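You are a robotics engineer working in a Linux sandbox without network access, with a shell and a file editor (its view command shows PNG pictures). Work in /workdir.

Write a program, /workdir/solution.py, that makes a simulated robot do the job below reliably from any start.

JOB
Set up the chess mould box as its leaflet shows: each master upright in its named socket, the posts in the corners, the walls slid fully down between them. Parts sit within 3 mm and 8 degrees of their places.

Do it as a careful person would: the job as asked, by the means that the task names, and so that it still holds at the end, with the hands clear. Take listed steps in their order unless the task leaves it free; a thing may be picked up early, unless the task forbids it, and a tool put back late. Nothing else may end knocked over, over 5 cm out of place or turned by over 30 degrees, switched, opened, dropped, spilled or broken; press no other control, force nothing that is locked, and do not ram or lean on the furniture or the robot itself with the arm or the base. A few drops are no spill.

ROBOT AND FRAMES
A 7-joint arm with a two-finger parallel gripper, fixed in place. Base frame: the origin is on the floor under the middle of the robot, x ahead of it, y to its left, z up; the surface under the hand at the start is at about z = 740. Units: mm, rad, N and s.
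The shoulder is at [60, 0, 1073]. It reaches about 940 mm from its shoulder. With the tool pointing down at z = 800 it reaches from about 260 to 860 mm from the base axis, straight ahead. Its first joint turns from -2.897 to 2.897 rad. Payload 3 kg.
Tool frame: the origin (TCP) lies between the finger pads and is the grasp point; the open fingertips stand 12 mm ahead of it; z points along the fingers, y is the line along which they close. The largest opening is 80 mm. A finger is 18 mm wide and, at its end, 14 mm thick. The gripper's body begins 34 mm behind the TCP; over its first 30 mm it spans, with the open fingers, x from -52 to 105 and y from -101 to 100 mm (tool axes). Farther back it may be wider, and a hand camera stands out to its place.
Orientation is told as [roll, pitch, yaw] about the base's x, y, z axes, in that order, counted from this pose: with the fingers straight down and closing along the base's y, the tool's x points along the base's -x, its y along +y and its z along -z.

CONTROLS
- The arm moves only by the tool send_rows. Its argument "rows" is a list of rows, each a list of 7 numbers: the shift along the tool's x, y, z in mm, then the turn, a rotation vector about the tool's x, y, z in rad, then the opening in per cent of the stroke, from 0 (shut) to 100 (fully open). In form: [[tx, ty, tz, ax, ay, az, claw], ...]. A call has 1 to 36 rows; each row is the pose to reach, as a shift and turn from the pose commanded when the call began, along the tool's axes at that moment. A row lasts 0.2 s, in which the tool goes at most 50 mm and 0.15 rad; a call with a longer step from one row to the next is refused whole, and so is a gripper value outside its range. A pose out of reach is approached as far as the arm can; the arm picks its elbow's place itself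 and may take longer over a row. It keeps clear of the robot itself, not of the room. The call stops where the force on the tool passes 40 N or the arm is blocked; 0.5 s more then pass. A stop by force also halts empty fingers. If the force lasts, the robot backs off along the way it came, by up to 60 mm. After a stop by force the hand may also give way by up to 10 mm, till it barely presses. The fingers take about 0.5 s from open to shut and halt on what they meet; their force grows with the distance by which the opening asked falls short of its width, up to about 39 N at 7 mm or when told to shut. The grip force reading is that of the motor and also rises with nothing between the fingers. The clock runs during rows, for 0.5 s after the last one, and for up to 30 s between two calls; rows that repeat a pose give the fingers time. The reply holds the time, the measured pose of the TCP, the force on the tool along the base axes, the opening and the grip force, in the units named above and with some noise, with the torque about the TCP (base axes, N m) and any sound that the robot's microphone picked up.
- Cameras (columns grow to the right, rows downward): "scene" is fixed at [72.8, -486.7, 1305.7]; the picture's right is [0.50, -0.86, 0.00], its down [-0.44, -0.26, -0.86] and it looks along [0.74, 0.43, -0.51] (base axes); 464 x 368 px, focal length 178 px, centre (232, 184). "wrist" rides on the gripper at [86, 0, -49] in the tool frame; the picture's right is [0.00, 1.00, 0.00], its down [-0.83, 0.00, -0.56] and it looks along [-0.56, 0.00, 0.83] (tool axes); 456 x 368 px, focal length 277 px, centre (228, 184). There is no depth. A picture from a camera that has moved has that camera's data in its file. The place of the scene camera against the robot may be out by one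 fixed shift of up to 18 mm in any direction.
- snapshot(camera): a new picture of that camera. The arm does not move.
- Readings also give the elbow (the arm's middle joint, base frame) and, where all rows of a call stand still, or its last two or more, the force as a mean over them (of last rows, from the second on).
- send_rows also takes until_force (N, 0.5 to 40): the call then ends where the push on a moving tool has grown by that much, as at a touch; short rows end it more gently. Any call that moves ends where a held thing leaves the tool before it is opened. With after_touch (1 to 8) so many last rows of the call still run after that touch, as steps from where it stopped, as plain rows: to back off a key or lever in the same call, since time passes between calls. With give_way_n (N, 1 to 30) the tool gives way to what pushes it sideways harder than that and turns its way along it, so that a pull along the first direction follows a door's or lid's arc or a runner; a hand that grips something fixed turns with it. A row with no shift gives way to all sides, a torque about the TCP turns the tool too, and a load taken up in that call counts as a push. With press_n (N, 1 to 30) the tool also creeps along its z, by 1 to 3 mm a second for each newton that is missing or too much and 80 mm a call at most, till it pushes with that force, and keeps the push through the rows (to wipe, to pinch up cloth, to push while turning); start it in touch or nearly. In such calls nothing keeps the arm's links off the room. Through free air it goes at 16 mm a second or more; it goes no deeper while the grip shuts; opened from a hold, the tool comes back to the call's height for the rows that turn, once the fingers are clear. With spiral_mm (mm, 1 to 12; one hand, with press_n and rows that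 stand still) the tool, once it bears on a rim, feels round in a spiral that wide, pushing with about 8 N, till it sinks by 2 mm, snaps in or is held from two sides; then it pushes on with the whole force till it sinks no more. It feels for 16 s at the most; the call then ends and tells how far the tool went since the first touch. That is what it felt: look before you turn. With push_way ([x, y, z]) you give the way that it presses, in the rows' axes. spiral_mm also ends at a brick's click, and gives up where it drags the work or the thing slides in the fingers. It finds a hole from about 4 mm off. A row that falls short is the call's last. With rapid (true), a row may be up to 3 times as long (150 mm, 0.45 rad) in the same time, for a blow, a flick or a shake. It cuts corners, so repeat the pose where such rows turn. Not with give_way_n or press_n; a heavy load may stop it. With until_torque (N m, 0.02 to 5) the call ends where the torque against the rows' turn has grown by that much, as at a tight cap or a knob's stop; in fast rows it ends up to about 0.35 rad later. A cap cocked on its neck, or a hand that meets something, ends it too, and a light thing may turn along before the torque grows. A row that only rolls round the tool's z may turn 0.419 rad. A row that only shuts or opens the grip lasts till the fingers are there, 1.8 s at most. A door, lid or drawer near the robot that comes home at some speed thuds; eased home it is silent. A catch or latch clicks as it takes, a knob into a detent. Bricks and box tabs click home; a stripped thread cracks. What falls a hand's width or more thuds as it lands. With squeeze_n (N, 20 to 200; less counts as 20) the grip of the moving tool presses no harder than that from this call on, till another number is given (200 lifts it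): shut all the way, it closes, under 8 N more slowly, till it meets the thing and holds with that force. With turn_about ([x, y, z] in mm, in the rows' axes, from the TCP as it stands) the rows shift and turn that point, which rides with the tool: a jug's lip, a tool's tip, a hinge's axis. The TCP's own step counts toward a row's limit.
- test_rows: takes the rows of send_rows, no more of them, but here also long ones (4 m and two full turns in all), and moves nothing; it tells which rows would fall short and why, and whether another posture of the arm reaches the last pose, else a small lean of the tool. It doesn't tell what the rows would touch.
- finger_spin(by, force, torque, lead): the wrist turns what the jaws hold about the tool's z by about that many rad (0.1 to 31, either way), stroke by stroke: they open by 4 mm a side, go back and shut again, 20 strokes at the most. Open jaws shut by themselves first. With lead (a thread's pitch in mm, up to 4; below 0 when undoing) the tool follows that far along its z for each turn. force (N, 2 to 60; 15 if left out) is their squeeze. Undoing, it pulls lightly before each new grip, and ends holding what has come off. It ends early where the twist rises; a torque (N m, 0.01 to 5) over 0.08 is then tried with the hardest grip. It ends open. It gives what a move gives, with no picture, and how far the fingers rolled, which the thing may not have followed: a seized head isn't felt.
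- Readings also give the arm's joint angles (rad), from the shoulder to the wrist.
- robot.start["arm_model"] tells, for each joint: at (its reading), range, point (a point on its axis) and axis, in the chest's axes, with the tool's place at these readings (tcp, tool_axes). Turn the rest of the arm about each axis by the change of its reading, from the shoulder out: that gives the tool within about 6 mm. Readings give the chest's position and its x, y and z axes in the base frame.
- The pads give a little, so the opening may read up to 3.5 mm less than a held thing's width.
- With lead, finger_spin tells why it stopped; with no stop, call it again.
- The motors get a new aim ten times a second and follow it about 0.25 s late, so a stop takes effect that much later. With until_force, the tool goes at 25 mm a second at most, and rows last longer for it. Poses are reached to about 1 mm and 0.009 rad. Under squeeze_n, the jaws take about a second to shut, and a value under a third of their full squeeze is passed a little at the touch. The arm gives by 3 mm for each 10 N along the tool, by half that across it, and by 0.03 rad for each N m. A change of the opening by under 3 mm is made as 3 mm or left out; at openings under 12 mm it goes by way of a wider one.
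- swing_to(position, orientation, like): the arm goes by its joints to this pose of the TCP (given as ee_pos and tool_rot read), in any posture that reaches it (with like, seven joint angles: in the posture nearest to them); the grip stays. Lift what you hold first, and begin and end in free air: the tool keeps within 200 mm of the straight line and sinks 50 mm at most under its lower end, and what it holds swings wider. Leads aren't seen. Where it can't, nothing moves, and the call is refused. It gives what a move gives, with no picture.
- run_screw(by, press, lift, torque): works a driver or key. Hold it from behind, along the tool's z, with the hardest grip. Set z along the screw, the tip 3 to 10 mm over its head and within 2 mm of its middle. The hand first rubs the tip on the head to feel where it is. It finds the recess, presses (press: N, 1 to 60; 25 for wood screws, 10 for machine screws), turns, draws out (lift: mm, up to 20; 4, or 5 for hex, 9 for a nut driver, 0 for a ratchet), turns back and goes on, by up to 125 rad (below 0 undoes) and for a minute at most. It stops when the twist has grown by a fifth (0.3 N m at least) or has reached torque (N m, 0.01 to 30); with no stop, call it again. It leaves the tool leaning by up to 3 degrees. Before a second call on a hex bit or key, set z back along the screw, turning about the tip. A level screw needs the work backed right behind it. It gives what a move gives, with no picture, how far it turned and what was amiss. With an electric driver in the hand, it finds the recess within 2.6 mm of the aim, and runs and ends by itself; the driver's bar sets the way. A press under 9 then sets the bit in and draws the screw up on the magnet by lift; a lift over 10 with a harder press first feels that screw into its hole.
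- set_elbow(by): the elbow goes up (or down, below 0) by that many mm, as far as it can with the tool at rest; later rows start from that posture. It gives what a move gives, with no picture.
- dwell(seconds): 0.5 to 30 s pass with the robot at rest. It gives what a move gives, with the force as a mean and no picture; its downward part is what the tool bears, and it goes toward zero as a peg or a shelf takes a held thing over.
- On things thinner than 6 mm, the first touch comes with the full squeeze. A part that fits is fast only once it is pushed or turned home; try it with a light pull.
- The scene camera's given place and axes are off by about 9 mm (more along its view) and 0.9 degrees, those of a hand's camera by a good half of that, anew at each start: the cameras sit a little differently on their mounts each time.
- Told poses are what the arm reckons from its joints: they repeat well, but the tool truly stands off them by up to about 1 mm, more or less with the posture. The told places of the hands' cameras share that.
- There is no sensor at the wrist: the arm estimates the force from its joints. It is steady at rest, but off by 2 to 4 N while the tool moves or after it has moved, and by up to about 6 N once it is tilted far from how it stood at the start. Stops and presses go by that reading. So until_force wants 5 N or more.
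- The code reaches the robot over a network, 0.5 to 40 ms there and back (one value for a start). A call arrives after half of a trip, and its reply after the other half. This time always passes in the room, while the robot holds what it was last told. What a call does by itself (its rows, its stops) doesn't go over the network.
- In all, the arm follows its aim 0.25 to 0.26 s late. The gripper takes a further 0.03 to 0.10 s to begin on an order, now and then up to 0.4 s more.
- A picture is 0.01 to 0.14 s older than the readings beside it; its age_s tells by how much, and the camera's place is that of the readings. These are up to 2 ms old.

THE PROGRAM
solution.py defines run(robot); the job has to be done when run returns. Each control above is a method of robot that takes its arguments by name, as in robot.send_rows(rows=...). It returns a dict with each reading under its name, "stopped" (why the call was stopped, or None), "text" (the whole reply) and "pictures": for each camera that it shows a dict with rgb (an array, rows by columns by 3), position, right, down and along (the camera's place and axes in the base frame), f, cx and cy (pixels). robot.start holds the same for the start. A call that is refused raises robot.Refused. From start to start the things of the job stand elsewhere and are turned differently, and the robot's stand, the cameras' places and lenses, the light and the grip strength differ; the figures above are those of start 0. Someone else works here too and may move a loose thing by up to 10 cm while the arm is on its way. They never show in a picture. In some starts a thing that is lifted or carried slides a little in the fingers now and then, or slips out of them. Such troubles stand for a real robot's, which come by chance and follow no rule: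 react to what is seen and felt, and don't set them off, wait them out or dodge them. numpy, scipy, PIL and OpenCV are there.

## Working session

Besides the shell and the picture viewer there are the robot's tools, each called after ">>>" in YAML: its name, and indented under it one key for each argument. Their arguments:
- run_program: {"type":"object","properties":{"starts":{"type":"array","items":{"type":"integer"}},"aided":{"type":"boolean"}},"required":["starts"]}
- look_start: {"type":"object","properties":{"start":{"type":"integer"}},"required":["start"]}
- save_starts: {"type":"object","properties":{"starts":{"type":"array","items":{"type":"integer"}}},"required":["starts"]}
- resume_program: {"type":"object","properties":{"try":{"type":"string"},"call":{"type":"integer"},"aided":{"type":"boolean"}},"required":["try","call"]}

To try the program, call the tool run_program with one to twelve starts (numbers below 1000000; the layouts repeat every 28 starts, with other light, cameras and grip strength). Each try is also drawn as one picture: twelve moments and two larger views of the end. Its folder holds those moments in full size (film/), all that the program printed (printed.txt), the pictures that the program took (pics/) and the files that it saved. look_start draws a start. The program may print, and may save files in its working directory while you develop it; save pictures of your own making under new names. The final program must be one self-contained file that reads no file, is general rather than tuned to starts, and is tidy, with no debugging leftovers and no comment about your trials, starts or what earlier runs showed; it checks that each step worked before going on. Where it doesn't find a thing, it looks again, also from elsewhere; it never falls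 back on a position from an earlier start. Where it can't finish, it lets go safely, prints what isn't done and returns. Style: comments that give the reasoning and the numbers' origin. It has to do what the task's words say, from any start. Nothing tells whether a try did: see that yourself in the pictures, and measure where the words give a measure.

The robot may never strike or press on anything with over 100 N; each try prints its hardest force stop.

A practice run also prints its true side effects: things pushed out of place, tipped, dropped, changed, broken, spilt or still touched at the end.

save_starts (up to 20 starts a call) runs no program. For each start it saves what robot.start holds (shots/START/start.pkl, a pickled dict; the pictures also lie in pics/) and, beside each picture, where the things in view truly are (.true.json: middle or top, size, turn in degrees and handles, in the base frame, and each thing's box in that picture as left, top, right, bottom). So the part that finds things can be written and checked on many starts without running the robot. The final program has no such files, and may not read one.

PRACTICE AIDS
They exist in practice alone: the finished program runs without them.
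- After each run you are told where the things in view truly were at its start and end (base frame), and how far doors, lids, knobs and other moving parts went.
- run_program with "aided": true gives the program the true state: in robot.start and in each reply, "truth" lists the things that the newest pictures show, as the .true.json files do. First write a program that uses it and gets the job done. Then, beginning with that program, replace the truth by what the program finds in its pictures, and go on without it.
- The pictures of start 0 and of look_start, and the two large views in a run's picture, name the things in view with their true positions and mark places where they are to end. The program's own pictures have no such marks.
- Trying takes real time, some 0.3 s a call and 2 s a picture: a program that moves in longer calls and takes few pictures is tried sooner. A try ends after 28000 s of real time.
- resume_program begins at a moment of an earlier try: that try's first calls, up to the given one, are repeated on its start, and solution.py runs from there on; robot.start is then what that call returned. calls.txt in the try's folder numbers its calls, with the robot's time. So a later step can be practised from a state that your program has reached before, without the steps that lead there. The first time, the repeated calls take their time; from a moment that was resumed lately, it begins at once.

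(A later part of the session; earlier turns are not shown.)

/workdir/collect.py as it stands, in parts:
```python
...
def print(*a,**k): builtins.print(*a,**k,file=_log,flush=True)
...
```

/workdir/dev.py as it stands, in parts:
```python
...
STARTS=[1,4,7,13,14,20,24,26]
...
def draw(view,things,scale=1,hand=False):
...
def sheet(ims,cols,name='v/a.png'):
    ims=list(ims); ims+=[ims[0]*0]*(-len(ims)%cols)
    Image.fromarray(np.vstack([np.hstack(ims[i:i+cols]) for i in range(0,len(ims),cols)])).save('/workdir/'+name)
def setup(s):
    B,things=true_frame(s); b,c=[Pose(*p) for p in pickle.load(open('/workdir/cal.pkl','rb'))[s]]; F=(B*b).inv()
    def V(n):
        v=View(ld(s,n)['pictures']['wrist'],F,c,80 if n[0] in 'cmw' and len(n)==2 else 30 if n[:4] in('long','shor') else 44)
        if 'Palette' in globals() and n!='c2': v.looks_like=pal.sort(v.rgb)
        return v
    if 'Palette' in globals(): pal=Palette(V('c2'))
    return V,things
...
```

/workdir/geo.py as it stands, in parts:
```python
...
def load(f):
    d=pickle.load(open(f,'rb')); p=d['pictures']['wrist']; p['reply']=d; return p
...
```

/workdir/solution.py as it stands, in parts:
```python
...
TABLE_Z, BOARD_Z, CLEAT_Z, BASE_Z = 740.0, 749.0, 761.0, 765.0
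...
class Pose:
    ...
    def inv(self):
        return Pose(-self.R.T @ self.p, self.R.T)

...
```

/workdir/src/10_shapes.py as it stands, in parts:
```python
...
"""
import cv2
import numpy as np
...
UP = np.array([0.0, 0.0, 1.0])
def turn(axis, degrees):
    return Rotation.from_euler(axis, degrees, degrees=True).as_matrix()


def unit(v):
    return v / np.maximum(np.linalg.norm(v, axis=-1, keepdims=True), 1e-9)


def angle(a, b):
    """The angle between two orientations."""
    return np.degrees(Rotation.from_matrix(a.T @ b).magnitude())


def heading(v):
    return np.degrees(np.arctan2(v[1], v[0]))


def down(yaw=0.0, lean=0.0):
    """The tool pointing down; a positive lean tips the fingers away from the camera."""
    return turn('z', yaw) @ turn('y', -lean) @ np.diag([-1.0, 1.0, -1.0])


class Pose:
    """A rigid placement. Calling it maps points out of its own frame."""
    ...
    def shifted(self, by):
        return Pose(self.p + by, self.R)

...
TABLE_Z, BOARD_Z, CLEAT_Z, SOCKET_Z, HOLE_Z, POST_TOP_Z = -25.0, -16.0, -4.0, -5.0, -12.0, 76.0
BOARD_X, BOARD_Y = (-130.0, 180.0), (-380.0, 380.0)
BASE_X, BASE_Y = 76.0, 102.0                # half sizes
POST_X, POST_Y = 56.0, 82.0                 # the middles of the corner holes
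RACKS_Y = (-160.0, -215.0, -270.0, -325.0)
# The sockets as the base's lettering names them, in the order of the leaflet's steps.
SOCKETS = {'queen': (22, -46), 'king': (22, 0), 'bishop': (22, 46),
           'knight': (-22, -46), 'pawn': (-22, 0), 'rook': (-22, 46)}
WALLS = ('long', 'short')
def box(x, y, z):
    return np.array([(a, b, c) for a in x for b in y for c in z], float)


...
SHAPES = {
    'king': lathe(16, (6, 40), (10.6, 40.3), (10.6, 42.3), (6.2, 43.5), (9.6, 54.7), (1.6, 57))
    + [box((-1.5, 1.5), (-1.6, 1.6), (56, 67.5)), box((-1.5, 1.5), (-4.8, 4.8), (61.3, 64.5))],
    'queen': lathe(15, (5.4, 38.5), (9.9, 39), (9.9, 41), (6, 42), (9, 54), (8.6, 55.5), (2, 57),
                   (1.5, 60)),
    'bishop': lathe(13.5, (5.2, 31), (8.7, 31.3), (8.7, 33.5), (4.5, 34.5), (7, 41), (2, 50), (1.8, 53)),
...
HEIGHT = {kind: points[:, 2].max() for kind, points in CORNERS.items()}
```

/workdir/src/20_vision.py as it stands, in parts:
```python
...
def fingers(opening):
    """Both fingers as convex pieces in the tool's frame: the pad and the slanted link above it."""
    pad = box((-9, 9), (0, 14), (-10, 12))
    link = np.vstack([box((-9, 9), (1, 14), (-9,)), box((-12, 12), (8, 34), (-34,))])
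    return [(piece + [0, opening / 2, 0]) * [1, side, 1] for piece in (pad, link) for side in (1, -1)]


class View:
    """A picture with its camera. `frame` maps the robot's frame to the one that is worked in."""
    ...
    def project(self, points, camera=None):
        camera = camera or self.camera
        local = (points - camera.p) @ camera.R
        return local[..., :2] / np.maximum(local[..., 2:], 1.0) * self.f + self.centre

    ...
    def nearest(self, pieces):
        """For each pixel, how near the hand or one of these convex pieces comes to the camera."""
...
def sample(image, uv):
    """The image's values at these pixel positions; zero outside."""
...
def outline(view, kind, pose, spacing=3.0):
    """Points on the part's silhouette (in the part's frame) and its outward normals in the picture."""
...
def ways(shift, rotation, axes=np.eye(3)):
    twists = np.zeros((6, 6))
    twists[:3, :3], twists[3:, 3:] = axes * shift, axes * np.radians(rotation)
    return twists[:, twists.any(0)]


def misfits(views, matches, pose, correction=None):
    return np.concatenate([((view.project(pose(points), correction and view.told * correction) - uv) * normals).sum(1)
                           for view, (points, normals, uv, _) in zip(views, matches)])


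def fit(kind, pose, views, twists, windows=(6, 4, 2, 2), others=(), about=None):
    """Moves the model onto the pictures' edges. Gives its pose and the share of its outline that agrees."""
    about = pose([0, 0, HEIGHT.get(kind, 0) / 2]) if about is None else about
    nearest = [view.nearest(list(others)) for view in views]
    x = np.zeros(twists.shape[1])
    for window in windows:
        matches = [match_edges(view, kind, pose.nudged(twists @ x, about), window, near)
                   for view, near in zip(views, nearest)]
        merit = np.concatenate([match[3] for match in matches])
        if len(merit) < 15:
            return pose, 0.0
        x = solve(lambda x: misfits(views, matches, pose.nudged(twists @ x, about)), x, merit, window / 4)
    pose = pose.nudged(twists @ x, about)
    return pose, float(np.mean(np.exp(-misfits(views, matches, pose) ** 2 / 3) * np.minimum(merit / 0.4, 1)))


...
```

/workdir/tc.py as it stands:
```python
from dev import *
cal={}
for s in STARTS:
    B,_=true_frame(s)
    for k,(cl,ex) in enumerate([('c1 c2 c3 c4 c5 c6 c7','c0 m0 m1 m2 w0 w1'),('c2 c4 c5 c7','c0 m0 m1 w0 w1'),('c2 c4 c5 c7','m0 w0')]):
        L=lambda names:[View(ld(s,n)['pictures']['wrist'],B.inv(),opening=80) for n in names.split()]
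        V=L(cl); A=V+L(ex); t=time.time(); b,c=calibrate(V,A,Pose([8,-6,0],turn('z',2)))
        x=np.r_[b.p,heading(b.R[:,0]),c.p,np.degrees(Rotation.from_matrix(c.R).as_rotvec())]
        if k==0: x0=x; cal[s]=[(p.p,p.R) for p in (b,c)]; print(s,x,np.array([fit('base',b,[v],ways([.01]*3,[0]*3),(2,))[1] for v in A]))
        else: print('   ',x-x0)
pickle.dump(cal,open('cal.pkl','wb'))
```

View /workdir/v/a.png

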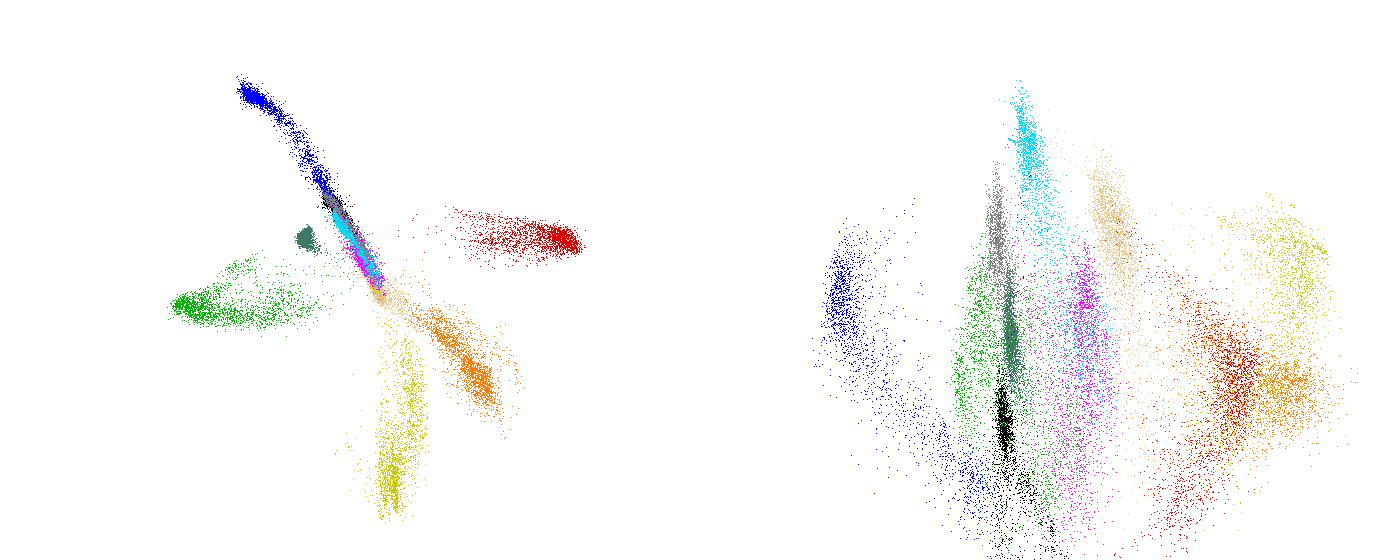

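```bash
cd /workdir; cat > t8.py <<'E'
from dev import *
D=pickle.load(open('col.pkl','rb'))
for k in 'board table base rack wall post king pawn queen bishop rook knight'.split():
    F=[]
    for s in STARTS:
        L=np.log((np.vstack(D[k,s])+10)/(D['ref',s]+10)); F.append(np.c_[L[:,0]-L[:,1],L[:,2]-L[:,1],L.mean(1)])
    F=np.vstack(F); F=F[np.argsort(F[:,2])]; n=len(F)
    print(k,[np.median(F[int(a*n):int(b*n)],0).round(2).tolist() for a,b in((0,.04),(.1,.2),(.35,.45),(.6,.7),(.92,1))])
E
python3 t8.py
```

```text
board [[0.23000000417232513, -0.3199999928474426, -0.2199999988079071], [0.18000000715255737, -0.3199999928474426, 0.20999999344348907], [0.15000000596046448, -0.30000001192092896, 0.4699999988079071], [0.15000000596046448, -0.2800000011920929, 0.5699999928474426], [0.12999999523162842, -0.25999999046325684, 0.7300000190734863]]
table [[-0.05999999865889549, -0.1599999964237213, -0.09000000357627869], [-0.07999999821186066, -0.14000000059604645, 0.03999999910593033], [-0.07999999821186066, -0.12999999523162842, 0.12999999523162842], [-0.07999999821186066, -0.12999999523162842, 0.18000000715255737], [-0.07999999821186066, -0.11999999731779099, 0.33000001311302185]]
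base [[0.019999999552965164, -0.03999999910593033, -0.7699999809265137], [0.03999999910593033, -0.05000000074505806, -0.46000000834465027], [0.009999999776482582, -0.009999999776482582, -0.23000000417232513], [0.009999999776482582, -0.009999999776482582, -0.15000000596046448], [0.009999999776482582, -0.0, 0.009999999776482582]]
rack [[0.3199999928474426, -0.3100000023841858, -0.36000001430511475], [0.3799999952316284, -0.4000000059604645, -0.23999999463558197], [0.46000000834465027, -0.550000011920929, -0.14000000059604645], [0.47999998927116394, -0.5799999833106995, -0.05999999865889549], [0.36000001430511475, -0.4300000071525574, 0.10999999940395355]]
wall [[0.4399999976158142, -0.46000000834465027, -0.27000001072883606], [0.47999998927116394, -0.5699999928474426, -0.14000000059604645], [0.47999998927116394, -0.5899999737739563, -0.05000000074505806], [0.47999998927116394, -0.5699999928474426, 0.019999999552965164], [0.3499999940395355, -0.4099999964237213, 0.23000000417232513]]
post [[0.10000000149011612, -0.1599999964237213, -0.550000011920929], [0.10999999940395355, -0.1899999976158142, -0.25999999046325684], [0.11999999731779099, -0.20999999344348907, 0.019999999552965164], [0.11999999731779099, -0.20000000298023224, 0.20999999344348907], [0.10000000149011612, -0.1899999976158142, 0.4399999976158142]]
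king [[0.14000000059604645, -0.20999999344348907, -0.05000000074505806], [0.11999999731779099, -0.20000000298023224, 0.1899999976158142], [0.05000000074505806, -0.10000000149011612, 0.6299999952316284], [0.029999999329447746, -0.07999999821186066, 0.8199999928474426], [0.019999999552965164, -0.05999999865889549, 0.9700000286102295]]
pawn [[0.11999999731779099, -0.17000000178813934, -0.3199999928474426], [0.05000000074505806, -0.05999999865889549, 0.09000000357627869], [0.0, 0.0, 0.3700000047683716], [-0.0, 0.009999999776482582, 0.49000000953674316], [-0.0, 0.009999999776482582, 0.6600000262260437]]
queen [[0.5099999904632568, -0.12999999523162842, -0.5600000023841858], [0.5899999737739563, -0.14000000059604645, -0.3700000047683716], [0.7400000095367432, -0.12999999523162842, -0.12999999523162842], [0.7799999713897705, -0.14000000059604645, 0.019999999552965164], [0.6000000238418579, -0.07000000029802322, 0.3100000023841858]]
bishop [[-0.019999999552965164, 0.05999999865889549, -0.5099999904632568], [-0.03999999910593033, 0.07999999821186066, -0.33000001311302185], [-0.18000000715255737, 0.28999999165534973, 0.019999999552965164], [-0.25999999046325684, 0.3499999940395355, 0.23000000417232513], [-0.25, 0.33000001311302185, 0.44999998807907104]]
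rook [[-0.15000000596046448, -0.3100000023841858, -0.47999998927116394], [-0.25, -0.36000001430511475, -0.25], [-0.41999998688697815, -0.36000001430511475, -0.019999999552965164], [-0.41999998688697815, -0.3700000047683716, 0.11999999731779099], [-0.3700000047683716, -0.3199999928474426, 0.3799999952316284]]
knight [[0.27000001072883606, -0.5799999833106995, -0.28999999165534973], [0.2800000011920929, -0.6800000071525574, -0.10999999940395355], [0.23000000417232513, -0.8700000047683716, 0.1899999976158142], [0.20999999344348907, -0.9300000071525574, 0.38999998569488525], [0.17000000178813934, -0.8500000238418579, 0.5799999833106995]]
```

```bash
cd /workdir; cat > src/25_search.py <<'E'


# Each material runs from its shaded to its lit colour: log red/green, log blue/green and log
# brightness, all against the base's grey, which takes out the camera's cast and gain. The
# first number is the spread in hue. The posts are metal and mirror the wood.
BACKGROUNDS = [(0.025, (0.23, -0.33, -0.3), (0.17, -0.31, 0.3), (0.13, -0.27, 0.75)),      # board
               (0.03, (-0.05, -0.16, -0.4), (-0.08, -0.13, 0.1), (-0.08, -0.12, 0.35)),    # table
               (0.03, (0.03, -0.04, -1.0), (0.02, -0.02, -0.4), (0.0, 0.0, 0.0)),          # base
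               (0.04, (0.22, -0.24, -0.8), (0.3, -0.3, -0.4), (0.3, -0.38, 0.1))]          # racks and cleats
PLASTIC = (0.07, (0.44, -0.48, -0.4), (0.48, -0.58, 0.0), (0.35, -0.42, 0.3))
COLOURS = {'long': PLASTIC, 'short': PLASTIC,
           'post': (0.035, (0.09, -0.15, -0.6), (0.11, -0.19, 0.1), (0.09, -0.17, 0.45), (0.02, -0.03, 0.4)),
           'king': (0.035, (0.14, -0.21, -0.05), (0.05, -0.1, 0.55), (0.02, -0.06, 1.05)),
           'pawn': (0.03, (0.11, -0.16, -0.3), (0.03, -0.04, 0.15), (0.0, 0.01, 0.4), (0.0, 0.01, 0.65)),
           'queen': (0.08, (0.5, -0.13, -0.65), (0.77, -0.14, 0.0), (0.6, -0.07, 0.35)),
           'bishop': (0.05, (-0.04, 0.09, -0.5), (-0.19, 0.29, 0.0), (-0.25, 0.34, 0.45)),
           'rook': (0.07, (-0.16, -0.31, -0.55), (-0.42, -0.36, 0.0), (-0.37, -0.32, 0.4)),
           'knight': (0.08, (0.27, -0.6, -0.35), (0.23, -0.87, 0.2), (0.17, -0.87, 0.6))}


class Palette:
    """Tells, pixel by pixel, how much more a colour is like a part's than like any background's."""
    LOW, STEP, CELLS = np.array([-0.7, -1.2, -1.1]), np.array([0.02, 0.02, 0.1]), (85, 85, 24)

    def __init__(self, view):
        x, y = np.meshgrid(np.arange(-60.0, 60, 3), np.arange(-70.0, 70, 3))
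        self.grey = np.median(sample(view.rgb, view.project(np.c_[x.ravel(), y.ravel(), 0 * x.ravel()])), 0)
        cells = self.LOW + self.STEP * np.indices(self.CELLS).reshape(3, -1).T

        def likeness(spread, *colours):
            line = np.vstack([np.linspace(a, b, 6) for a, b in zip(colours, colours[1:])])
            return np.max([(1 + (((cells - c) / [spread, spread, 0.12]) ** 2).sum(1) / 6) ** -4.5 for c in line], 0)

        rest = np.max([likeness(*colour) for colour in BACKGROUNDS], 0) + 0.01
        self.tables = {kind: (1 / (1 + rest / likeness(*colour))).astype(np.float32)
                       for kind, colour in COLOURS.items()}

    def sort(self, rgb):
        r, g, b = np.log((cv2.GaussianBlur(rgb, (0, 0), 0.8) + 10) / (self.grey + 10)).transpose(2, 0, 1)
        index = np.rint((np.dstack([r - g, b - g, (r + g + b) / 3]) - self.LOW) / self.STEP).astype(int)
        cell = np.ravel_multi_index(tuple(index.transpose(2, 0, 1)), self.CELLS, mode='clip')
        return {kind: table[cell] for kind, table in self.tables.items()}


# Directions spread evenly over the sphere, about 12 degrees apart.
_z, _a = np.linspace(-0.997, 0.997, 300), np.arange(300) * np.pi * (3 - 5 ** 0.5)
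DIRECTIONS = np.c_[np.sqrt(1 - _z ** 2) * np.cos(_a), np.sqrt(1 - _z ** 2) * np.sin(_a), _z]


@functools.lru_cache(maxsize=None)
def silhouettes(kind):
    """For each direction, points just inside and just outside the silhouette, from the part's middle."""
    found = []
    for direction in DIRECTIONS:
        right = unit(np.cross(UP, direction))
        lower = np.cross(-direction, right)
        view = View(dict(position=300 * direction, right=right, down=lower, along=-direction,
                         f=300, cx=0, cy=0, rgb=0))
        points, normals = outline(view, kind, Pose(-HEIGHT[kind] / 2 * UP), 2.0)
        pick = np.linspace(0, len(points) - 1, 40).astype(int)
        points, normals = points[pick] - HEIGHT[kind] / 2 * UP, normals[pick] @ [right, lower]
        found.append([points - 2 * normals, points + 2.5 * normals])
    return np.array(found, np.float32)


def coverage(kind, middles, rotations, views, images):
    """For many poses at once: how well the part's colour fills the silhouette and stops at it."""
    total = 0
    for view, image in zip(views, images):
        toward = np.einsum('nij,ni->nj', rotations, view.camera.p - middles)
        points = silhouettes(kind)[(toward @ DIRECTIONS.T).argmax(1)].reshape(len(middles), -1, 3)
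        values = sample(image, view.project(points @ rotations.transpose(0, 2, 1) + middles[:, None]))
        total = total + values[:, :40].mean(1) - 0.7 * values[:, 40:].mean(1)
    return total / len(views)


def ground(x, y):
    """The height of the table, the board or the base at these places."""
    on_board = (x > BOARD_X[0]) & (x < BOARD_X[1]) & (abs(y) < BOARD_Y[1])
    return np.where((abs(x) < BASE_X) & (abs(y) < BASE_Y), 0.0, np.where(on_board, BOARD_Z, TABLE_Z))


def search(kind, views, others, around, radius, upright):
    """The few poses that best explain the part's colour in the pictures, the best first."""
    rng = np.random.default_rng(0)
    images = []
    for view in views:
        image = view.looks_like[kind] - 0.25
        image[view.nearest(others) < 1e4] = 0           # what is known already speaks neither way
        images.append(image)
    x, y = np.mgrid[-radius:radius:4, -radius:radius:4].reshape(2, -1) + np.reshape(around[:2], (2, 1))
    heights = [HEIGHT[kind] / 2] if upright else [3, 10, 18, 27, 38, 50]
    middles = np.vstack([np.c_[x, y, ground(x, y) + height] for height in heights])
    blurred = [cv2.GaussianBlur(image, (0, 0), 6 if kind in WALLS else 2) for image in images]
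    evidence = sum(sample(image, view.project(middles)) for view, image in zip(views, blurred))
    middles = middles[np.argsort(-evidence)[:1200 if kind in WALLS + ('post',) else 400]]

    count = 4000 if upright else 24000
    middles = middles[rng.integers(len(middles), size=count)]
    turns = rng.uniform(0, 360, (count, 3))
    # Most things that have fallen stand or lie; some lean.
    turns[:, 1] = 0 if upright else np.choose(rng.integers(4, size=count), [0, 90, 95, turns[:, 1] / 2.6])
    if kind in WALLS:
        turns[:, 2] = 90 * (turns[:, 2] < 300)
    rotations = Rotation.from_euler('ZYZ', turns, degrees=True).as_matrix()
    shift, spin = ([1, 1, 0], UP) if upright else ([1, 1, 0.6], np.ones(3))
    for size in (5, 4, 3, 2.5, 2, 1.5, 1, 0.7):
        blurred = [cv2.GaussianBlur(image, (0, 0), 0.5 * size) for image in images]
        best = np.argsort(-coverage(kind, middles, rotations, views, blurred))[:200]
        middles, rotations = middles[best], rotations[best]
        if size > 0.7:
            noise = rng.normal(size=(1600, 6)) * size
            noise[:200] = 0
            middles = np.tile(middles, (8, 1)) + noise[:, :3] * shift * 0.7
            rotations = Rotation.from_rotvec(0.035 * noise[:, 3:] * spin).as_matrix() @ np.tile(rotations, (8, 1, 1))
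    poses = []
    for middle, R in zip(middles, rotations):
        pose = Pose(middle - HEIGHT[kind] / 2 * R[:, 2], R)
        if len(poses) < 4 and all(np.linalg.norm(pose.p - other.p) > 8 for other in poses):
            poses.append(pose)
    return poses
E
sed -i 's/^import cv2$/import functools\n\nimport cv2/' src/10_shapes.py
cat > t9.py <<'E'
from dev import *
FLAT=ways([4,4,0],[0,0,15])
for s in STARTS:
    V,things=setup(s); views=[V('m0'),V('m1')]; known=[]; out=[]; t=time.time()
    for k in 'queen bishop rook knight king pawn post post post post'.split():
        oth=[p(q) for kk,p in known for q in SHAPES[kk]]
        c=[fit(k,p,views,FLAT,(4,3,2),oth) for p in search(k,views,oth,(0,235),190,True)]
        p,q=max(c,key=lambda r:r[1]); known.append((k,p))
        T=min([tp for kk,tp in things if kk==k],key=lambda tp:np.linalg.norm(tp.p-p.p)); dy=heading(p.R[:,0])-heading(T.R[:,0])
        out.append('%s %.1f q%.2f'%(k[:3],np.linalg.norm((p.p-T.p)[:2]),q)+(' y%d'%((dy+180)%360-180) if k=='knight' else ' y%d'%((dy+45)%90-45) if k=='post' else ' y%d'%((dy+90)%180-90) if k=='king' else ''))
    print(s,'|'.join(out),'%.1fs'%(time.time()-t))
    if s==20: v=V('post_hi'); w=V('short_hi'); sheet([draw(v,[]),draw(views[0],known),draw(w,[])]+[np.dstack([x.looks_like[k]*255 for k in ks]).astype(np.uint8)[::-1,::-1] for x,ks in((v,('post','king','pawn')),(views[0],('post','king','pawn')),(w,('long','queen','knight')))],3)
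E
python3 t9.py
```

```text
1 que 0.4 q0.95|bis 0.4 q0.94|roo 0.2 q0.85|kni 0.4 q0.90 y90|kin 0.5 q0.87 y-58|paw 0.7 q0.83|pos 0.2 q0.82 y0|pos 0.2 q0.77 y-2|pos 0.2 q0.78 y0|pos 3.1 q0.74 y13 2.7s
4 que 0.1 q0.94|bis 0.1 q0.96|roo 0.2 q0.87|kni 0.1 q0.91 y89|kin 0.0 q0.87 y-68|paw 0.2 q0.90|pos 0.0 q0.83 y0|pos 0.3 q0.80 y-1|pos 0.4 q0.81 y0|pos 0.4 q0.81 y1 1.4s
7 que 0.2 q0.97|bis 0.3 q0.98|roo 0.2 q0.89|kni 0.4 q0.80 y-166|kin 0.3 q0.87 y-67|paw 0.5 q0.88|pos 0.2 q0.82 y0|pos 0.2 q0.80 y0|pos 0.2 q0.78 y0|pos 2.6 q0.76 y12 1.4s
13 que 0.3 q0.96|bis 0.3 q0.93|roo 0.3 q0.87|kni 0.3 q0.88 y94|kin 0.9 q0.85 y-57|paw 0.3 q0.86|pos 0.7 q0.83 y0|pos 0.8 q0.79 y-1|pos 0.8 q0.77 y-2|pos 1.0 q0.83 y2 1.4s
14 que 0.1 q0.93|bis 0.4 q0.94|roo 0.2 q0.84|kni 0.4 q0.88 y92|kin 0.4 q0.86 y24|paw 0.5 q0.87|pos 0.1 q0.79 y0|pos 0.2 q0.79 y0|pos 0.2 q0.73 y-1|pos 1.1 q0.71 y1 1.4s
20 que 0.2 q0.93|bis 0.1 q0.91|roo 0.0 q0.80|kni 0.2 q0.85 y90|kin 0.4 q0.85 y57|paw 0.3 q0.82|pos 0.5 q0.68 y-2|pos 0.6 q0.74 y1|pos 0.5 q0.70 y0|pos 3.7 q0.67 y15 1.3s
24 que 0.2 q0.96|bis 0.2 q0.97|roo 0.2 q0.90|kni 0.1 q0.93 y95|kin 0.4 q0.88 y66|paw 0.4 q0.90|pos 0.1 q0.89 y0|pos 0.3 q0.83 y-2|pos 0.1 q0.83 y0|pos 2.7 q0.68 y12 1.3s
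26 que 0.7 q0.93|bis 0.8 q0.91|roo 0.8 q0.84|kni 0.6 q0.85 y93|kin 0.3 q0.84 y-49|paw 0.8 q0.83|pos 0.8 q0.81 y0|pos 0.7 q0.78 y-1|pos 0.6 q0.76 y1|pos 0.8 q0.75 y0 1.3s
```

View /workdir/v/a.png

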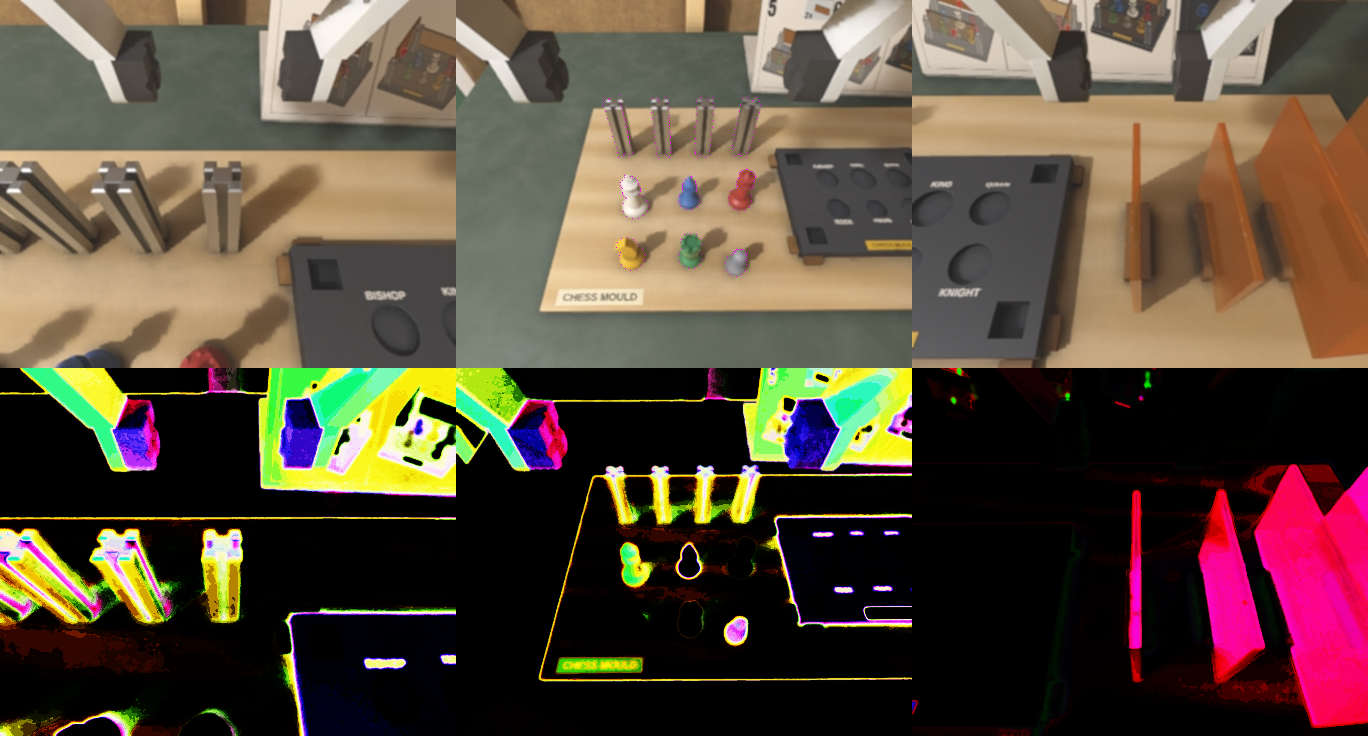

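```bash
cd /workdir
python3 - <<'E'
s=open('src/25_search.py').read()
s=s.replace("""        rest = np.max([likeness(*colour) for colour in BACKGROUNDS], 0) + 0.01
        self.tables = {kind: (1 / (1 + rest / likeness(*colour))).astype(np.float32)
                       for kind, colour in COLOURS.items()}
""","""        rest = np.max([likeness(*colour) for colour in BACKGROUNDS], 0) + 0.01
        own = {kind: likeness(*colour) for kind, colour in COLOURS.items()}
        vivid = np.max([own[kind] for kind in ('long', 'queen', 'rook', 'knight')], 0)
        self.tables = {kind: (like / (like + rest + vivid * (vivid > like))).astype(np.float32)
                       for kind, like in own.items()}
""")
i=s.index('def search(')
s=s[:i]+'''def colour_evidence(kind, views, others):
    """Per picture: above zero where it shows the part's colour, and zero where something known is."""
    return [np.where(view.nearest(others) < 1e4, 0, view.looks_like[kind] - 0.25).astype(np.float32) for view in views]


def anneal(kind, middles, rotations, twists, views, images):
    """Keeps the best poses and shakes them ever less. Gives a few distinct ones, the best first."""
    rng = np.random.default_rng(0)
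    for size in (5, 4, 3, 2.5, 2, 1.5, 1, 0.7, 0):
        blurred = [cv2.GaussianBlur(image, (0, 0), 0.3 + 0.4 * size) for image in images]
        best = np.argsort(-coverage(kind, middles, rotations, views, blurred))[:200]
        noise = size * rng.normal(size=(1600, twists.shape[1])) @ twists.T
        noise[:200] = 0
        middles = np.tile(middles[best], (8, 1)) + noise[:, :3]
        rotations = Rotation.from_rotvec(noise[:, 3:]).as_matrix() @ np.tile(rotations[best], (8, 1, 1))
    poses = []
    for middle, R in zip(middles[:200], rotations):
        pose = Pose(middle - HEIGHT[kind] / 2 * R[:, 2], R)
        if len(poses) < 4 and all(np.linalg.norm(pose.p - other.p) > 8 for other in poses):
            poses.append(pose)
    return poses


def search(kind, views, others, around, radius, upright):
    """Likely poses of a part within the radius, standing or in any attitude."""
    rng = np.random.default_rng(0)
    images = colour_evidence(kind, views, others)
    x, y = np.mgrid[-radius:radius:4, -radius:radius:4].reshape(2, -1) + np.reshape(around[:2], (2, 1))
    x, y = x[x < LEAFLET_X + 20], y[x < LEAFLET_X + 20]
    heights = [HEIGHT[kind] / 2] if upright else [3, 10, 18, 27, 38, 50]
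    middles = np.vstack([np.c_[x, y, ground(x, y) + height] for height in heights])
    blurred = [cv2.GaussianBlur(image, (0, 0), 6 if kind in WALLS else 2) for image in images]
    evidence = sum(sample(image, view.project(middles)) for view, image in zip(views, blurred))
    middles = middles[np.argsort(-evidence)[:400 if kind in SOCKETS else 1200]]
    count = 24000 if kind in WALLS or not upright else 4000
    middles = middles[rng.integers(len(middles), size=count)]
    turns = rng.uniform(0, 360, (count, 3))
    # Most things that have fallen stand or lie; some lean.
    turns[:, 1] = 0 if upright else np.choose(rng.integers(4, size=count), [0, 90, 95, turns[:, 1] / 2.6])
    if kind in WALLS:
        turns[:, 2] = 90 * (turns[:, 2] < 300)
    twists = ways([0.7, 0.7, 0], [0, 0, 2]) if upright else ways([0.7, 0.7, 0.4], [2, 2, 2])
    return anneal(kind, middles, Rotation.from_euler('ZYZ', turns, degrees=True).as_matrix(), twists, views, images)


def search_in_hand(kind, pose, view, others):
    """Likely poses of a part that has slid or swung between the fingers."""
    twists = ways([0.5, 0, 0.8], [0, 1.2, 0], view.tool.R)
    noise = 12 * np.random.default_rng(0).normal(size=(6000, 3)) @ twists.T
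    middles = pose([0, 0, HEIGHT[kind] / 2]) + noise[:, :3] - 8 * UP
    rotations = Rotation.from_rotvec(noise[:, 3:]).as_matrix() @ pose.R
    return anneal(kind, middles, rotations, twists, [view], colour_evidence(kind, [view], others))


def spun(pose, degrees):
    return pose * Pose(R=turn('z', degrees))


def best_fit(kind, poses, views, twists, others, windows=(5, 3, 2)):
    return max((fit(kind, pose, views, twists, windows, others) for pose in poses), key=lambda result: result[1])


def fit_with_spin(kind, pose, views, twists, others):
    """The turn about its own axis changes a part's outline little, so several are tried."""
    spins = {'knight': range(0, 360, 30), 'post': range(0, 90, 15)}.get(kind, [0])
    return best_fit(kind, [spun(pose, spin) for spin in spins], views, twists, others)
'''
open('src/25_search.py','w').write(s)
s=open('src/10_shapes.py').read()
s=s.replace("RACKS_Y = (-160.0, -215.0, -270.0, -325.0)\n","RACKS_Y = (-160.0, -215.0, -270.0, -325.0)\nLEAFLET_X = 188.0                           # the leaflet stands behind the board and leans back\n")
open('src/10_shapes.py','w').write(s)
s=open('src/20_vision.py').read()
s=s.replace("""    return pose, float(np.mean(np.exp(-misfits(views, matches, pose) ** 2 / 3) * np.minimum(merit / 0.4, 1)))
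""","""    share = np.mean(np.exp(-misfits(views, matches, pose) ** 2 / 3) * np.minimum(merit / 0.4, 1))
    if kind != 'base':
        inside = [sample(view.looks_like[kind], uv - 2.5 * normals) for view, (_, normals, uv, _) in zip(views, matches)]
        share *= min(1, 0.2 + 1.5 * np.concatenate(inside).mean())
    return pose, float(share)
""")
s=s.replace("""    link = np.vstack([box((-9, 9), (1, 14), (-9,)), box((-12, 12), (8, 34), (-34,))])""","""    link = np.vstack([box((-9, 9), (1, 14), (-9,)), box((-12, 12), (18, 42), (-40,))])""")
open('src/20_vision.py','w').write(s)
E
cat > t9.py <<'E'
from dev import *
import os
FLAT=ways([4,4,0],[0,0,15])
def err(k,p,things):
    T=min([tp for kk,tp in things if kk==k],key=lambda tp:np.linalg.norm(tp.p-p.p)); dy=heading(p.R[:,0])-heading(T.R[:,0])
    return '%.1f'%np.linalg.norm((p.p-T.p)[:2])+(' y%d'%((dy+90)%360-180) if k=='knight' else ' y%d'%((dy+45)%90-45) if k=='post' else ' y%.1f t%.1f'%((dy+90)%180-90,p.tilt) if k in WALLS else '')
P=lambda known,ex=None:[p(q) for kk,p in known if p is not ex for q in SHAPES[kk]]
for s in STARTS:
    V,things=setup(s); views=[V('m0'),V('m1'),V('m2')]; known=[]; out=[]; t=time.time()
    for k in 'queen bishop rook knight king pawn post post post post'.split():
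        oth=P(known); p,q=best_fit(k,search(k,views,oth,(0,235),190,True),views,FLAT,oth); known.append((k,p))
    for i,(k,p) in enumerate(known):
        p,q=fit_with_spin(k,p,views,FLAT,P(known,p)); known[i]=(k,p)
        if k in('knight','post'): out.append('%s %s q%.2f'%(k[:3],err(k,p,things),q))
    q=[best_fit(k,search(k,views,P(known),(0,235),190,False),views,FLAT,P(known))[1] for k in('king','pawn','post')]
    print(s,'|'.join(out),'ghosts',np.array(q),'%.1fs'%(time.time()-t)); out=[]
    views=[V('w0'),V('w1')]
    for y in RACKS_Y:
        r={k:fit(k,Pose([0,y,-16]),views,ways([3,1,0],[3,0,1]),(8,5,3,2)) for k in WALLS}; k=max(r,key=lambda k:r[k][1]); known.append((k,r[k][0])); out.append('%s %s q%.2f/%.2f'%(k,err(k,r[k][0],things),r[k][1],min(x[1] for x in r.values())))
    print('   ','|'.join(out)); out=[]
    for n in 'king_hi king_lo pawn_hi pawn_lo knight_hi post_hi post_lo long_hi short_hi short_lo'.split():
        if not os.path.exists(f'runs/012_start{s}/{n}.pkl'): continue
        v=V(n); k=n[:-3]; p=min([p for kk,p in known if kk==k],key=lambda p:np.linalg.norm((p.p-v.tool.p)[:2]))
        p2,q=fit(k,p,[v],ways([2,2,0],[3 if k in WALLS else 0,0,3]),(6,4,2,2),P(known,p)); out.append('%s %s q%.2f'%(n[:2]+n[-2],err(k,p2,things),q))
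    print('   ','|'.join(out))
E
python3 t9.py
```

```text
1 kni 0.3 y1 q0.87|pos 0.2 y0 q0.83|pos 0.3 y0 q0.81|pos 0.1 y0 q0.81|pos 0.8 y0 q0.78 ghosts [0.48 0.35 0.43] 5.7s
    short 1.2 y0.2 t0.6 q0.76/0.33|short 0.8 y-0.0 t0.1 q0.80/0.42|long 0.9 y-0.1 t0.7 q0.68/0.41|long 0.7 y-0.1 t0.8 q0.74/0.49
    kih 0.6 q0.90|kil 1.1 q0.77|pah 0.9 q0.94|pal 1.0 q0.73|knh 0.7 y0 q0.91|poh 0.4 y0 q0.86|pol 0.7 y-3 q0.85|loh 0.6 y-0.1 t0.3 q0.90|shh 0.6 y-0.1 t0.3 q0.91|shl 0.8 y-0.1 t0.2 q0.91
4 kni 0.3 y1 q0.89|pos 0.2 y0 q0.86|pos 0.3 y0 q0.86|pos 0.2 y0 q0.84|pos 0.1 y0 q0.83 ghosts [0.5  0.28 0.41] 4.5s
    short 0.8 y0.1 t0.6 q0.78/0.34|short 0.4 y-0.0 t0.0 q0.82/0.44|long 0.5 y-0.1 t0.6 q0.78/0.56|long 0.6 y-0.3 t0.9 q0.74/0.48
    kih 0.2 q0.95|kil 0.5 q0.83|pah 0.5 q0.91|pal 0.5 q0.74|knh 0.2 y2 q0.88|poh 0.4 y0 q0.88|pol 0.1 y0 q0.83|loh 0.4 y0.0 t0.0 q0.86|shh 1.5 y-0.2 t0.1 q0.88|shl 1.0 y0.2 t0.1 q0.87
7 kni 0.4 y0 q0.87|pos 0.2 y0 q0.86|pos 0.3 y0 q0.82|pos 0.2 y0 q0.83|pos 0.3 y0 q0.83 ghosts [0.49 0.32 0.51] 4.3s
    short 0.9 y0.2 t0.5 q0.79/0.35|short 0.8 y0.1 t0.3 q0.75/0.39|long 1.3 y-0.1 t1.0 q0.72/0.49|long 1.2 y-0.1 t0.9 q0.73/0.47
    kih 0.4 q0.93|kil 0.3 q0.84|pah 0.9 q0.89|pal 0.3 q0.77|knh 0.3 y2 q0.96|poh 0.5 y0 q0.86|pol 0.2 y-1 q0.83|loh 0.8 y-0.2 t0.5 q0.85|shh 0.7 y-0.1 t0.3 q0.85|shl 0.6 y0.0 t0.2 q0.90
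13 kni 0.2 y0 q0.88|pos 0.7 y0 q0.84|pos 0.5 y0 q0.84|pos 0.5 y-1 q0.81|pos 0.6 y0 q0.81 ghosts [0.45 0.37 0.41] 4.2s
    short 0.3 y0.1 t0.5 q0.74/0.31|short 0.6 y0.1 t0.1 q0.79/0.43|long 1.2 y-0.0 t0.6 q0.76/0.48|long 1.0 y0.0 t0.7 q0.73/0.48
    kih 0.8 q0.91|kil 0.6 q0.81|pah 1.1 q0.92|pal 0.7 q0.69|knh 0.1 y2 q0.86|poh 1.4 y0 q0.86|pol 0.9 y-1 q0.82|loh 0.5 y-0.0 t0.4 q0.89|shh 0.5 y-0.1 t0.2 q0.93|shl 0.9 y-0.0 t0.1 q0.91
14 kni 0.2 y0 q0.88|pos 0.1 y0 q0.83|pos 0.2 y0 q0.80|pos 0.2 y0 q0.77|pos 0.1 y-1 q0.76 ghosts [0.46 0.33 0.6 ] 4.1s
    short 0.7 y0.3 t0.5 q0.78/0.35|short 0.6 y0.1 t0.1 q0.81/0.45|long 0.8 y-0.0 t0.7 q0.73/0.47|long 0.9 y-0.0 t0.7 q0.74/0.49
    kih 0.3 q0.90|kil 0.1 q0.79|pah 0.5 q0.93|pal 0.2 q0.77|knh 0.2 y2 q0.84|poh 0.6 y0 q0.80|pol 0.3 y0 q0.80|loh 0.7 y-0.1 t0.3 q0.92|shh 1.0 y-0.3 t0.1 q0.88|shl 0.7 y-0.1 t0.1 q0.91
20 kni 0.0 y0 q0.86|pos 0.3 y-1 q0.71|pos 0.3 y0 q0.68|pos 0.4 y1 q0.76|pos 0.4 y0 q0.74 ghosts [0.42 0.31 0.42] 4.1s
    short 1.0 y0.3 t0.9 q0.74/0.33|short 0.6 y-0.2 t0.0 q0.74/0.38|long 0.7 y-0.0 t0.7 q0.70/0.48|long 0.7 y-0.1 t0.6 q0.71/0.45
    kih 0.2 q0.88|kil 0.4 q0.71|pah 0.5 q0.89|pal 0.4 q0.73|knh 0.1 y1 q0.80|poh 0.6 y0 q0.78|pol 0.7 y0 q0.83|loh 0.6 y0.1 t0.0 q0.87|shh 0.8 y-0.2 t0.2 q0.90|shl 0.5 y0.1 t0.0 q0.83
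24 kni 0.2 y5 q0.92|pos 0.0 y0 q0.89|pos 0.2 y-1 q0.86|pos 0.1 y0 q0.83|pos 0.0 y0 q0.86 ghosts [0.48 0.5  0.4 ] 4.4s
    short 0.5 y0.1 t0.5 q0.78/0.35|short 0.2 y0.1 t0.0 q0.84/0.47|long 0.4 y-0.1 t0.6 q0.81/0.54|long 0.8 y-0.1 t0.9 q0.75/0.50
    kih 0.2 q0.91|kil 0.2 q0.76|pah 0.7 q0.93|pal 0.3 q0.80|knh 0.2 y4 q0.85|poh 0.5 y0 q0.87|pol 0.4 y-2 q0.90|loh 0.3 y-0.0 t0.1 q0.93|shh 0.1 y-0.1 t0.0 q0.95|shl 0.8 y0.4 t0.1 q0.88
26 kni 0.6 y0 q0.88|pos 0.4 y0 q0.84|pos 0.4 y1 q0.80|pos 0.4 y0 q0.77|pos 0.4 y0 q0.79 ghosts [0.42 0.36 0.59] 4.3s
    short 0.6 y0.1 t0.6 q0.79/0.35|short 0.1 y-0.0 t0.3 q0.80/0.44|long 0.2 y-0.0 t0.5 q0.72/0.51|long 0.6 y-0.2 t0.7 q0.74/0.51
    kih 0.4 q0.87|kil 0.5 q0.68|pah 0.7 q0.87|pal 0.8 q0.79|knh 0.6 y1 q0.83|poh 0.5 y0 q0.84|pol 0.5 y0 q0.82|loh 0.8 y-0.1 t0.0 q0.94|shh 0.4 y-0.4 t0.3 q0.87|shl 1.1 y-0.0 t0.1 q0.90
```

```bash
cd /workdir; cat > src/30_arm.py <<'E'


# ------------------------------------------------------------------------------ moving

class Trouble(Exception):
    """A step did not go as planned; the program looks again and replans."""


class Dropped(Trouble):
    """The part has left the fingers."""


class Arm:
    """Sends the tool to poses given in the working frame."""
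    SHOULDER = np.array([60.0, 0.0, 1073.0])

    def __init__(self, robot):
        self.robot, self.frame, self.correction = robot, Pose(), Pose()
        self.read(robot.start)
        self.aim, self.claw = self.measured, self.opening

    def read(self, reply):
        self.measured = Pose(reply['ee_pos'], Rotation.from_euler('xyz', reply['tool_rot']).as_matrix() @ down())
        self.opening = reply['opening']

    @property
    def tool(self):
        return self.frame * self.aim

    def bearing(self, point):
        """The direction from the shoulder to a point, as a yaw in the working frame."""
        return heading(point - self.frame(self.SHOULDER))

    def yaw(self, tool):
        """The tool's yaw, counted so that the last joint's dead zone is never crossed."""
        middle = self.bearing(tool.p) + 42
        return middle + (heading(tool.R[:, 1]) - 90 - middle + 180) % 360 - 180

    def reaches(self, tool):
        """The last joint's range, and the stretch from the shoulder to the wrist, which lies 207 mm
        behind the TCP and 88 mm to its side."""
        flange = tool([0, 0, -207]) - self.frame(self.SHOULDER)
        stretch = np.linalg.norm(flange) - 88 * np.linalg.norm(np.cross(unit(flange), tool.R[:, 2]))
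        return -112 < self.yaw(tool) - self.bearing(tool.p) < 195 and 250 < stretch < 700

    def between(self, a, b, share):
        yaws = self.yaw(a), self.yaw(b)
        first, last = turn('z', -yaws[0]) @ a.R, turn('z', -yaws[1]) @ b.R
        lean = Rotation.from_rotvec(share * Rotation.from_matrix(last @ first.T).as_rotvec()).as_matrix() @ first
        return Pose(a.p + share * (b.p - a.p), turn('z', yaws[0] + share * (yaws[1] - yaws[0])) @ lean)

    def send(self, poses, **how):
        """One call. Tells whether it ended early at a touch; any other stop is a Trouble."""
        rows = []
        for pose in poses:
            step = self.tool.inv() * pose
            rows.append([*step.p.tolist(), *Rotation.from_matrix(step.R).as_rotvec().tolist(), min(self.claw / 0.8, 100)])
        reply = self.robot.send_rows(rows=rows, **how)
        self.read(reply)
        self.aim = self.frame.inv() * poses[-1]
        stop = reply['stopped'] or ''
        short = np.linalg.norm(self.aim.p - self.measured.p) > 6
        if stop or short or 'press_n' in how:
            self.aim = self.measured
        if 'left the tool' in stop:
            raise Dropped('the part slipped out of the fingers')
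        if 'press_n' in how or 'as much as was asked' in stop:
            return True
        if stop or short:
            raise Trouble(stop or 'the arm fell short')
        return False

    def move(self, goal, speed=200.0, guard=None):
        """A straight move that ends at rest. With a guard in N, tells whether it touched something."""
        start = self.tool
        swing = abs(self.yaw(goal) - self.yaw(start)) + angle(turn('z', -self.yaw(start)) @ start.R,
                                                               turn('z', -self.yaw(goal)) @ goal.R)
        count = int(max(np.linalg.norm(goal.p - start.p) / (0.2 * speed), swing / min(7, speed / 8))) + 1
        poses = [self.between(start, goal, (k + 1) / count) for k in range(count)]
        how = {'until_force': guard} if guard else {}
        while len(poses) > 24:                          # keeps each call's turn under half a circle
            if self.send(poses[:20], **how):
                return True
            del poses[:20]
        return self.send(poses + [goal] * 2, **how)

    def ease(self, goal, speed=40.0):
        """A guarded move on which nothing should be met."""
        if self.move(goal, speed, guard=9):
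            self.move(self.tool.shifted(-3 * unit(goal.p - self.tool.p)), 20)
            raise Trouble('something was in the way')

    def grip(self, opening):
        self.claw = float(opening)
        self.send([self.tool] * 3)

    def look(self):
        return View(self.robot.snapshot(camera='wrist')['pictures']['wrist'], self.frame, self.correction, self.opening)
E
cat > src/40_plan.py <<'E'


# ---------------------------------------------------------------------------- planning

def skin(x, y, z, step=6.0):
    """Points on the faces of a box."""
    axes = [np.linspace(a, b, int(np.ceil((b - a) / step)) + 1) for a, b in (x, y, z)]
    grid = np.stack(np.meshgrid(*axes), -1).reshape(-1, 3)
    return grid[((grid == [x[0], y[0], z[0]]) | (grid == [x[1], y[1], z[1]])).any(1)]


# The hand in the tool's frame: its body, the box behind it, the camera and the wrist.
HAND = np.vstack([skin((-32, 32), (-101, 101), (-64, -34)), skin((-53, -32), (-20, 20), (-80, -38)),
                  skin((70, 112), (-15, 15), (-70, -41)), skin((-55, 55), (-55, 55), (-260, -95), 14)])
SKINS = {kind: points[::3] if kind in SOCKETS else skin(*zip(points.min(0), points.max(0)))
         for kind, points in CORNERS.items()}


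def hand_points(opening):
    finger = np.vstack([skin((-9, 9), (0, 14), (-9, 12), 4), skin((-11, 11), (14, 27), (-22, -20))])
    finger[:, 1] += opening / 2
    return np.vstack([HAND, finger, finger * [1, -1, 1]])


class Relief:
    """The height of everything that is known, widened by a safety margin."""
    CORNER, CELL, SIZE = np.array([-480.0, -640.0]), 2.0, (480, 640)

    def __init__(self, pieces, margin):
        x, y = self.CORNER[:, None, None] + self.CELL * np.indices(self.SIZE)
        height = np.maximum(ground(x, y), TABLE_Z + (x - LEAFLET_X) * 2.4).astype(np.float32)
        fittings = [box((-88, 88), (-114, 114), (CLEAT_Z,))]
        fittings += [box((-32, 32), (rack - 13, rack + 13), (CLEAT_Z,)) for rack in RACKS_Y]
        for piece in fittings + pieces:
            layer = np.full(self.SIZE, TABLE_Z, np.float32)
            cv2.fillConvexPoly(layer, cv2.convexHull(self.cells(piece)[:, ::-1].copy()), float(piece[:, 2].max()))
            height = np.maximum(height, layer)
        size = 2 * int(round(margin / self.CELL)) + 1
        self.height = cv2.dilate(height, cv2.getStructuringElement(cv2.MORPH_ELLIPSE, (size, size)))

    def cells(self, points):
        return np.clip(np.rint((points[:, :2] - self.CORNER) / self.CELL), 0, np.array(self.SIZE) - 1).astype(np.int32)

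    def clearance(self, points):
        return (points[:, 2] - self.height[tuple(self.cells(points).T)]).min()

    def floor(self, points):
        """On a grid twice as coarse: how high the origin of these points must be for all to be clear."""
        lowest = {}
        for cell, z in zip(map(tuple, np.rint(points[:, :2] / self.CELL).astype(int)), points[:, 2]):
            if z < 130:                                 # nothing on the board is that tall
                lowest[cell] = min(z, lowest.get(cell, z))
        padded = np.pad(self.height, 160, mode='edge')
        floor = np.full((self.SIZE[0] // 2, self.SIZE[1] // 2), -1e3, np.float32)
        for (i, j), z in lowest.items():
            np.maximum(floor, padded[160 + i::2, 160 + j::2][:floor.shape[0], :floor.shape[1]] - np.float32(z), out=floor)
        return floor

    def route(self, arm, points, start, goal):
        """Tool poses that take the hand and its load from over the start to over the goal, on the lowest
        level that has a way, so that a part which slips out has not far to fall. Any turn is made on the spot."""
        count = int((abs(arm.yaw(goal) - arm.yaw(start)) + abs(goal.tilt - start.tilt)) / 8) + 1
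        floors = [self.floor(points @ arm.between(start, goal, k / count).R.T) + 6 for k in range(count + 1)]
        number = np.arange(floors[0].size).reshape(floors[0].shape)
        ends = [tuple(self.cells(tool.p[None])[0] // 2) for tool in (start, goal)]

        def spread(free, cell):
            cost = 1 + 3 / np.maximum(ndimage.distance_transform_edt(free), 1)      # rather keep away from things
            links = []
            for step in ((0, 1), (1, 0), (1, 1), (1, -1)):
                both = free & np.roll(free, np.negative(step), (0, 1))
                both[-1] = both[:, 0] = both[:, -1] = False
                links.append((cost[both] * np.hypot(*step), number[both], number[both] + step[0] * number.shape[1] + step[1]))
            length, a, b = map(np.concatenate, zip(*links))
            return dijkstra(sparse.csr_matrix((length, (a, b)), (number.size,) * 2), False, number[cell], True)

        def corners(free, before, cell):
            path = [cell]
            while before[path[-1]] >= 0:
                path.append(before[path[-1]])
            path, kept = np.array(np.unravel_index(path, number.shape)).T, [0]
            room = ndimage.distance_transform_edt(free)
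            while kept[-1] < len(path) - 1:
                a = kept[-1]
                kept.append(next(b for b in range(len(path) - 1, a, -1) if b == a + 1
                                 or room[tuple(np.rint(np.linspace(path[a], path[b], 150)).astype(int).T)].min()
                                 >= min(2, room[tuple(path[a:b + 1].T)].min())))
            return [self.CORNER + 2 * self.CELL * path[k] for k in kept[:-1]]

        least = max(floors[0][ends[0]], floors[-1][ends[1]], goal.p[2])
        for level in least + np.array([0.1, 6, 12, 20, 30, 45, 60, 80, 100, 130]):
            frees = floors[0] <= level, floors[-1] <= level
            (out, back), (rest, onward) = spread(frees[0], ends[0]), spread(frees[1], ends[1])
            total = np.where(np.max(floors, 0).ravel() <= level, 1.01 * out + rest, np.inf)
            if np.isfinite(total.min()):
                first = [start.p[:2]] + corners(frees[0], back, total.argmin())[::-1]
                second = corners(frees[1], onward, total.argmin()) + [goal.p[:2]]
                return [Pose([*xy, level], start.R) for xy in first] + [Pose([*xy, level], goal.R) for xy in second]
        raise Trouble('there is no free way')
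E
grep -h -o "stopped in row [0-9]*: [^;(]*" runs/*/log.txt runs/*/printed.txt | sed 's/row [0-9]*//; s/[0-9]* N//' | cut -c1-110 | sort | uniq -c | sort -rn | head; grep -h "as much as was asked" runs/*/printed.txt | head -1 | cut -c1-400
```

```text
     30 stopped in : it sank and bears again, or is held from two sides
     28 stopped in : the force on the tool changed by as much as was asked
     13 stopped in : the held thing left the tool
      4 stopped in : the force on the tool passed its limit at  
go [ 681.8 -180.6  796.3] {'until_force': 8} -> [681.8, -180.9, 807.3] [0.0, 0.0, 0.001] F [0.0, 0.6, 2.9] [0.0, 0.01, 0.13] op 18.9 38.8 stopped in row 8: the force on the tool changed by as much as was asked; the commanded pose now lies on the row's line, as far along as the tool got ["stopped in row 8: the force on the tool changed by as much as was asked; the commanded pose now lies on the row
```

```bash
cd /workdir; grep -h -o "it sank and bears again.\{0,160\}" runs/00[67]*/printed.txt | head -1;  grep -h -o "passed its limit.\{0,260\}" runs/0*/printed.txt runs/*/log.txt | sort | tail -1; grep -h -i -E "short|reach" runs/00[4-8]*/printed.txt runs/010*/*.txt | grep -v '^short' | head -3 | cut -c1-400
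```

```text
it sank and bears again, or is held from two sides; the commanded pose is now the measured one ['the tool went since the first touch: [-2.2, -0.2, -5.0]', 'stopped in row 21: it sank 
passed its limit at 68 N (the readings are from af ['stops so far: 2, the hardest at 68 N']
```

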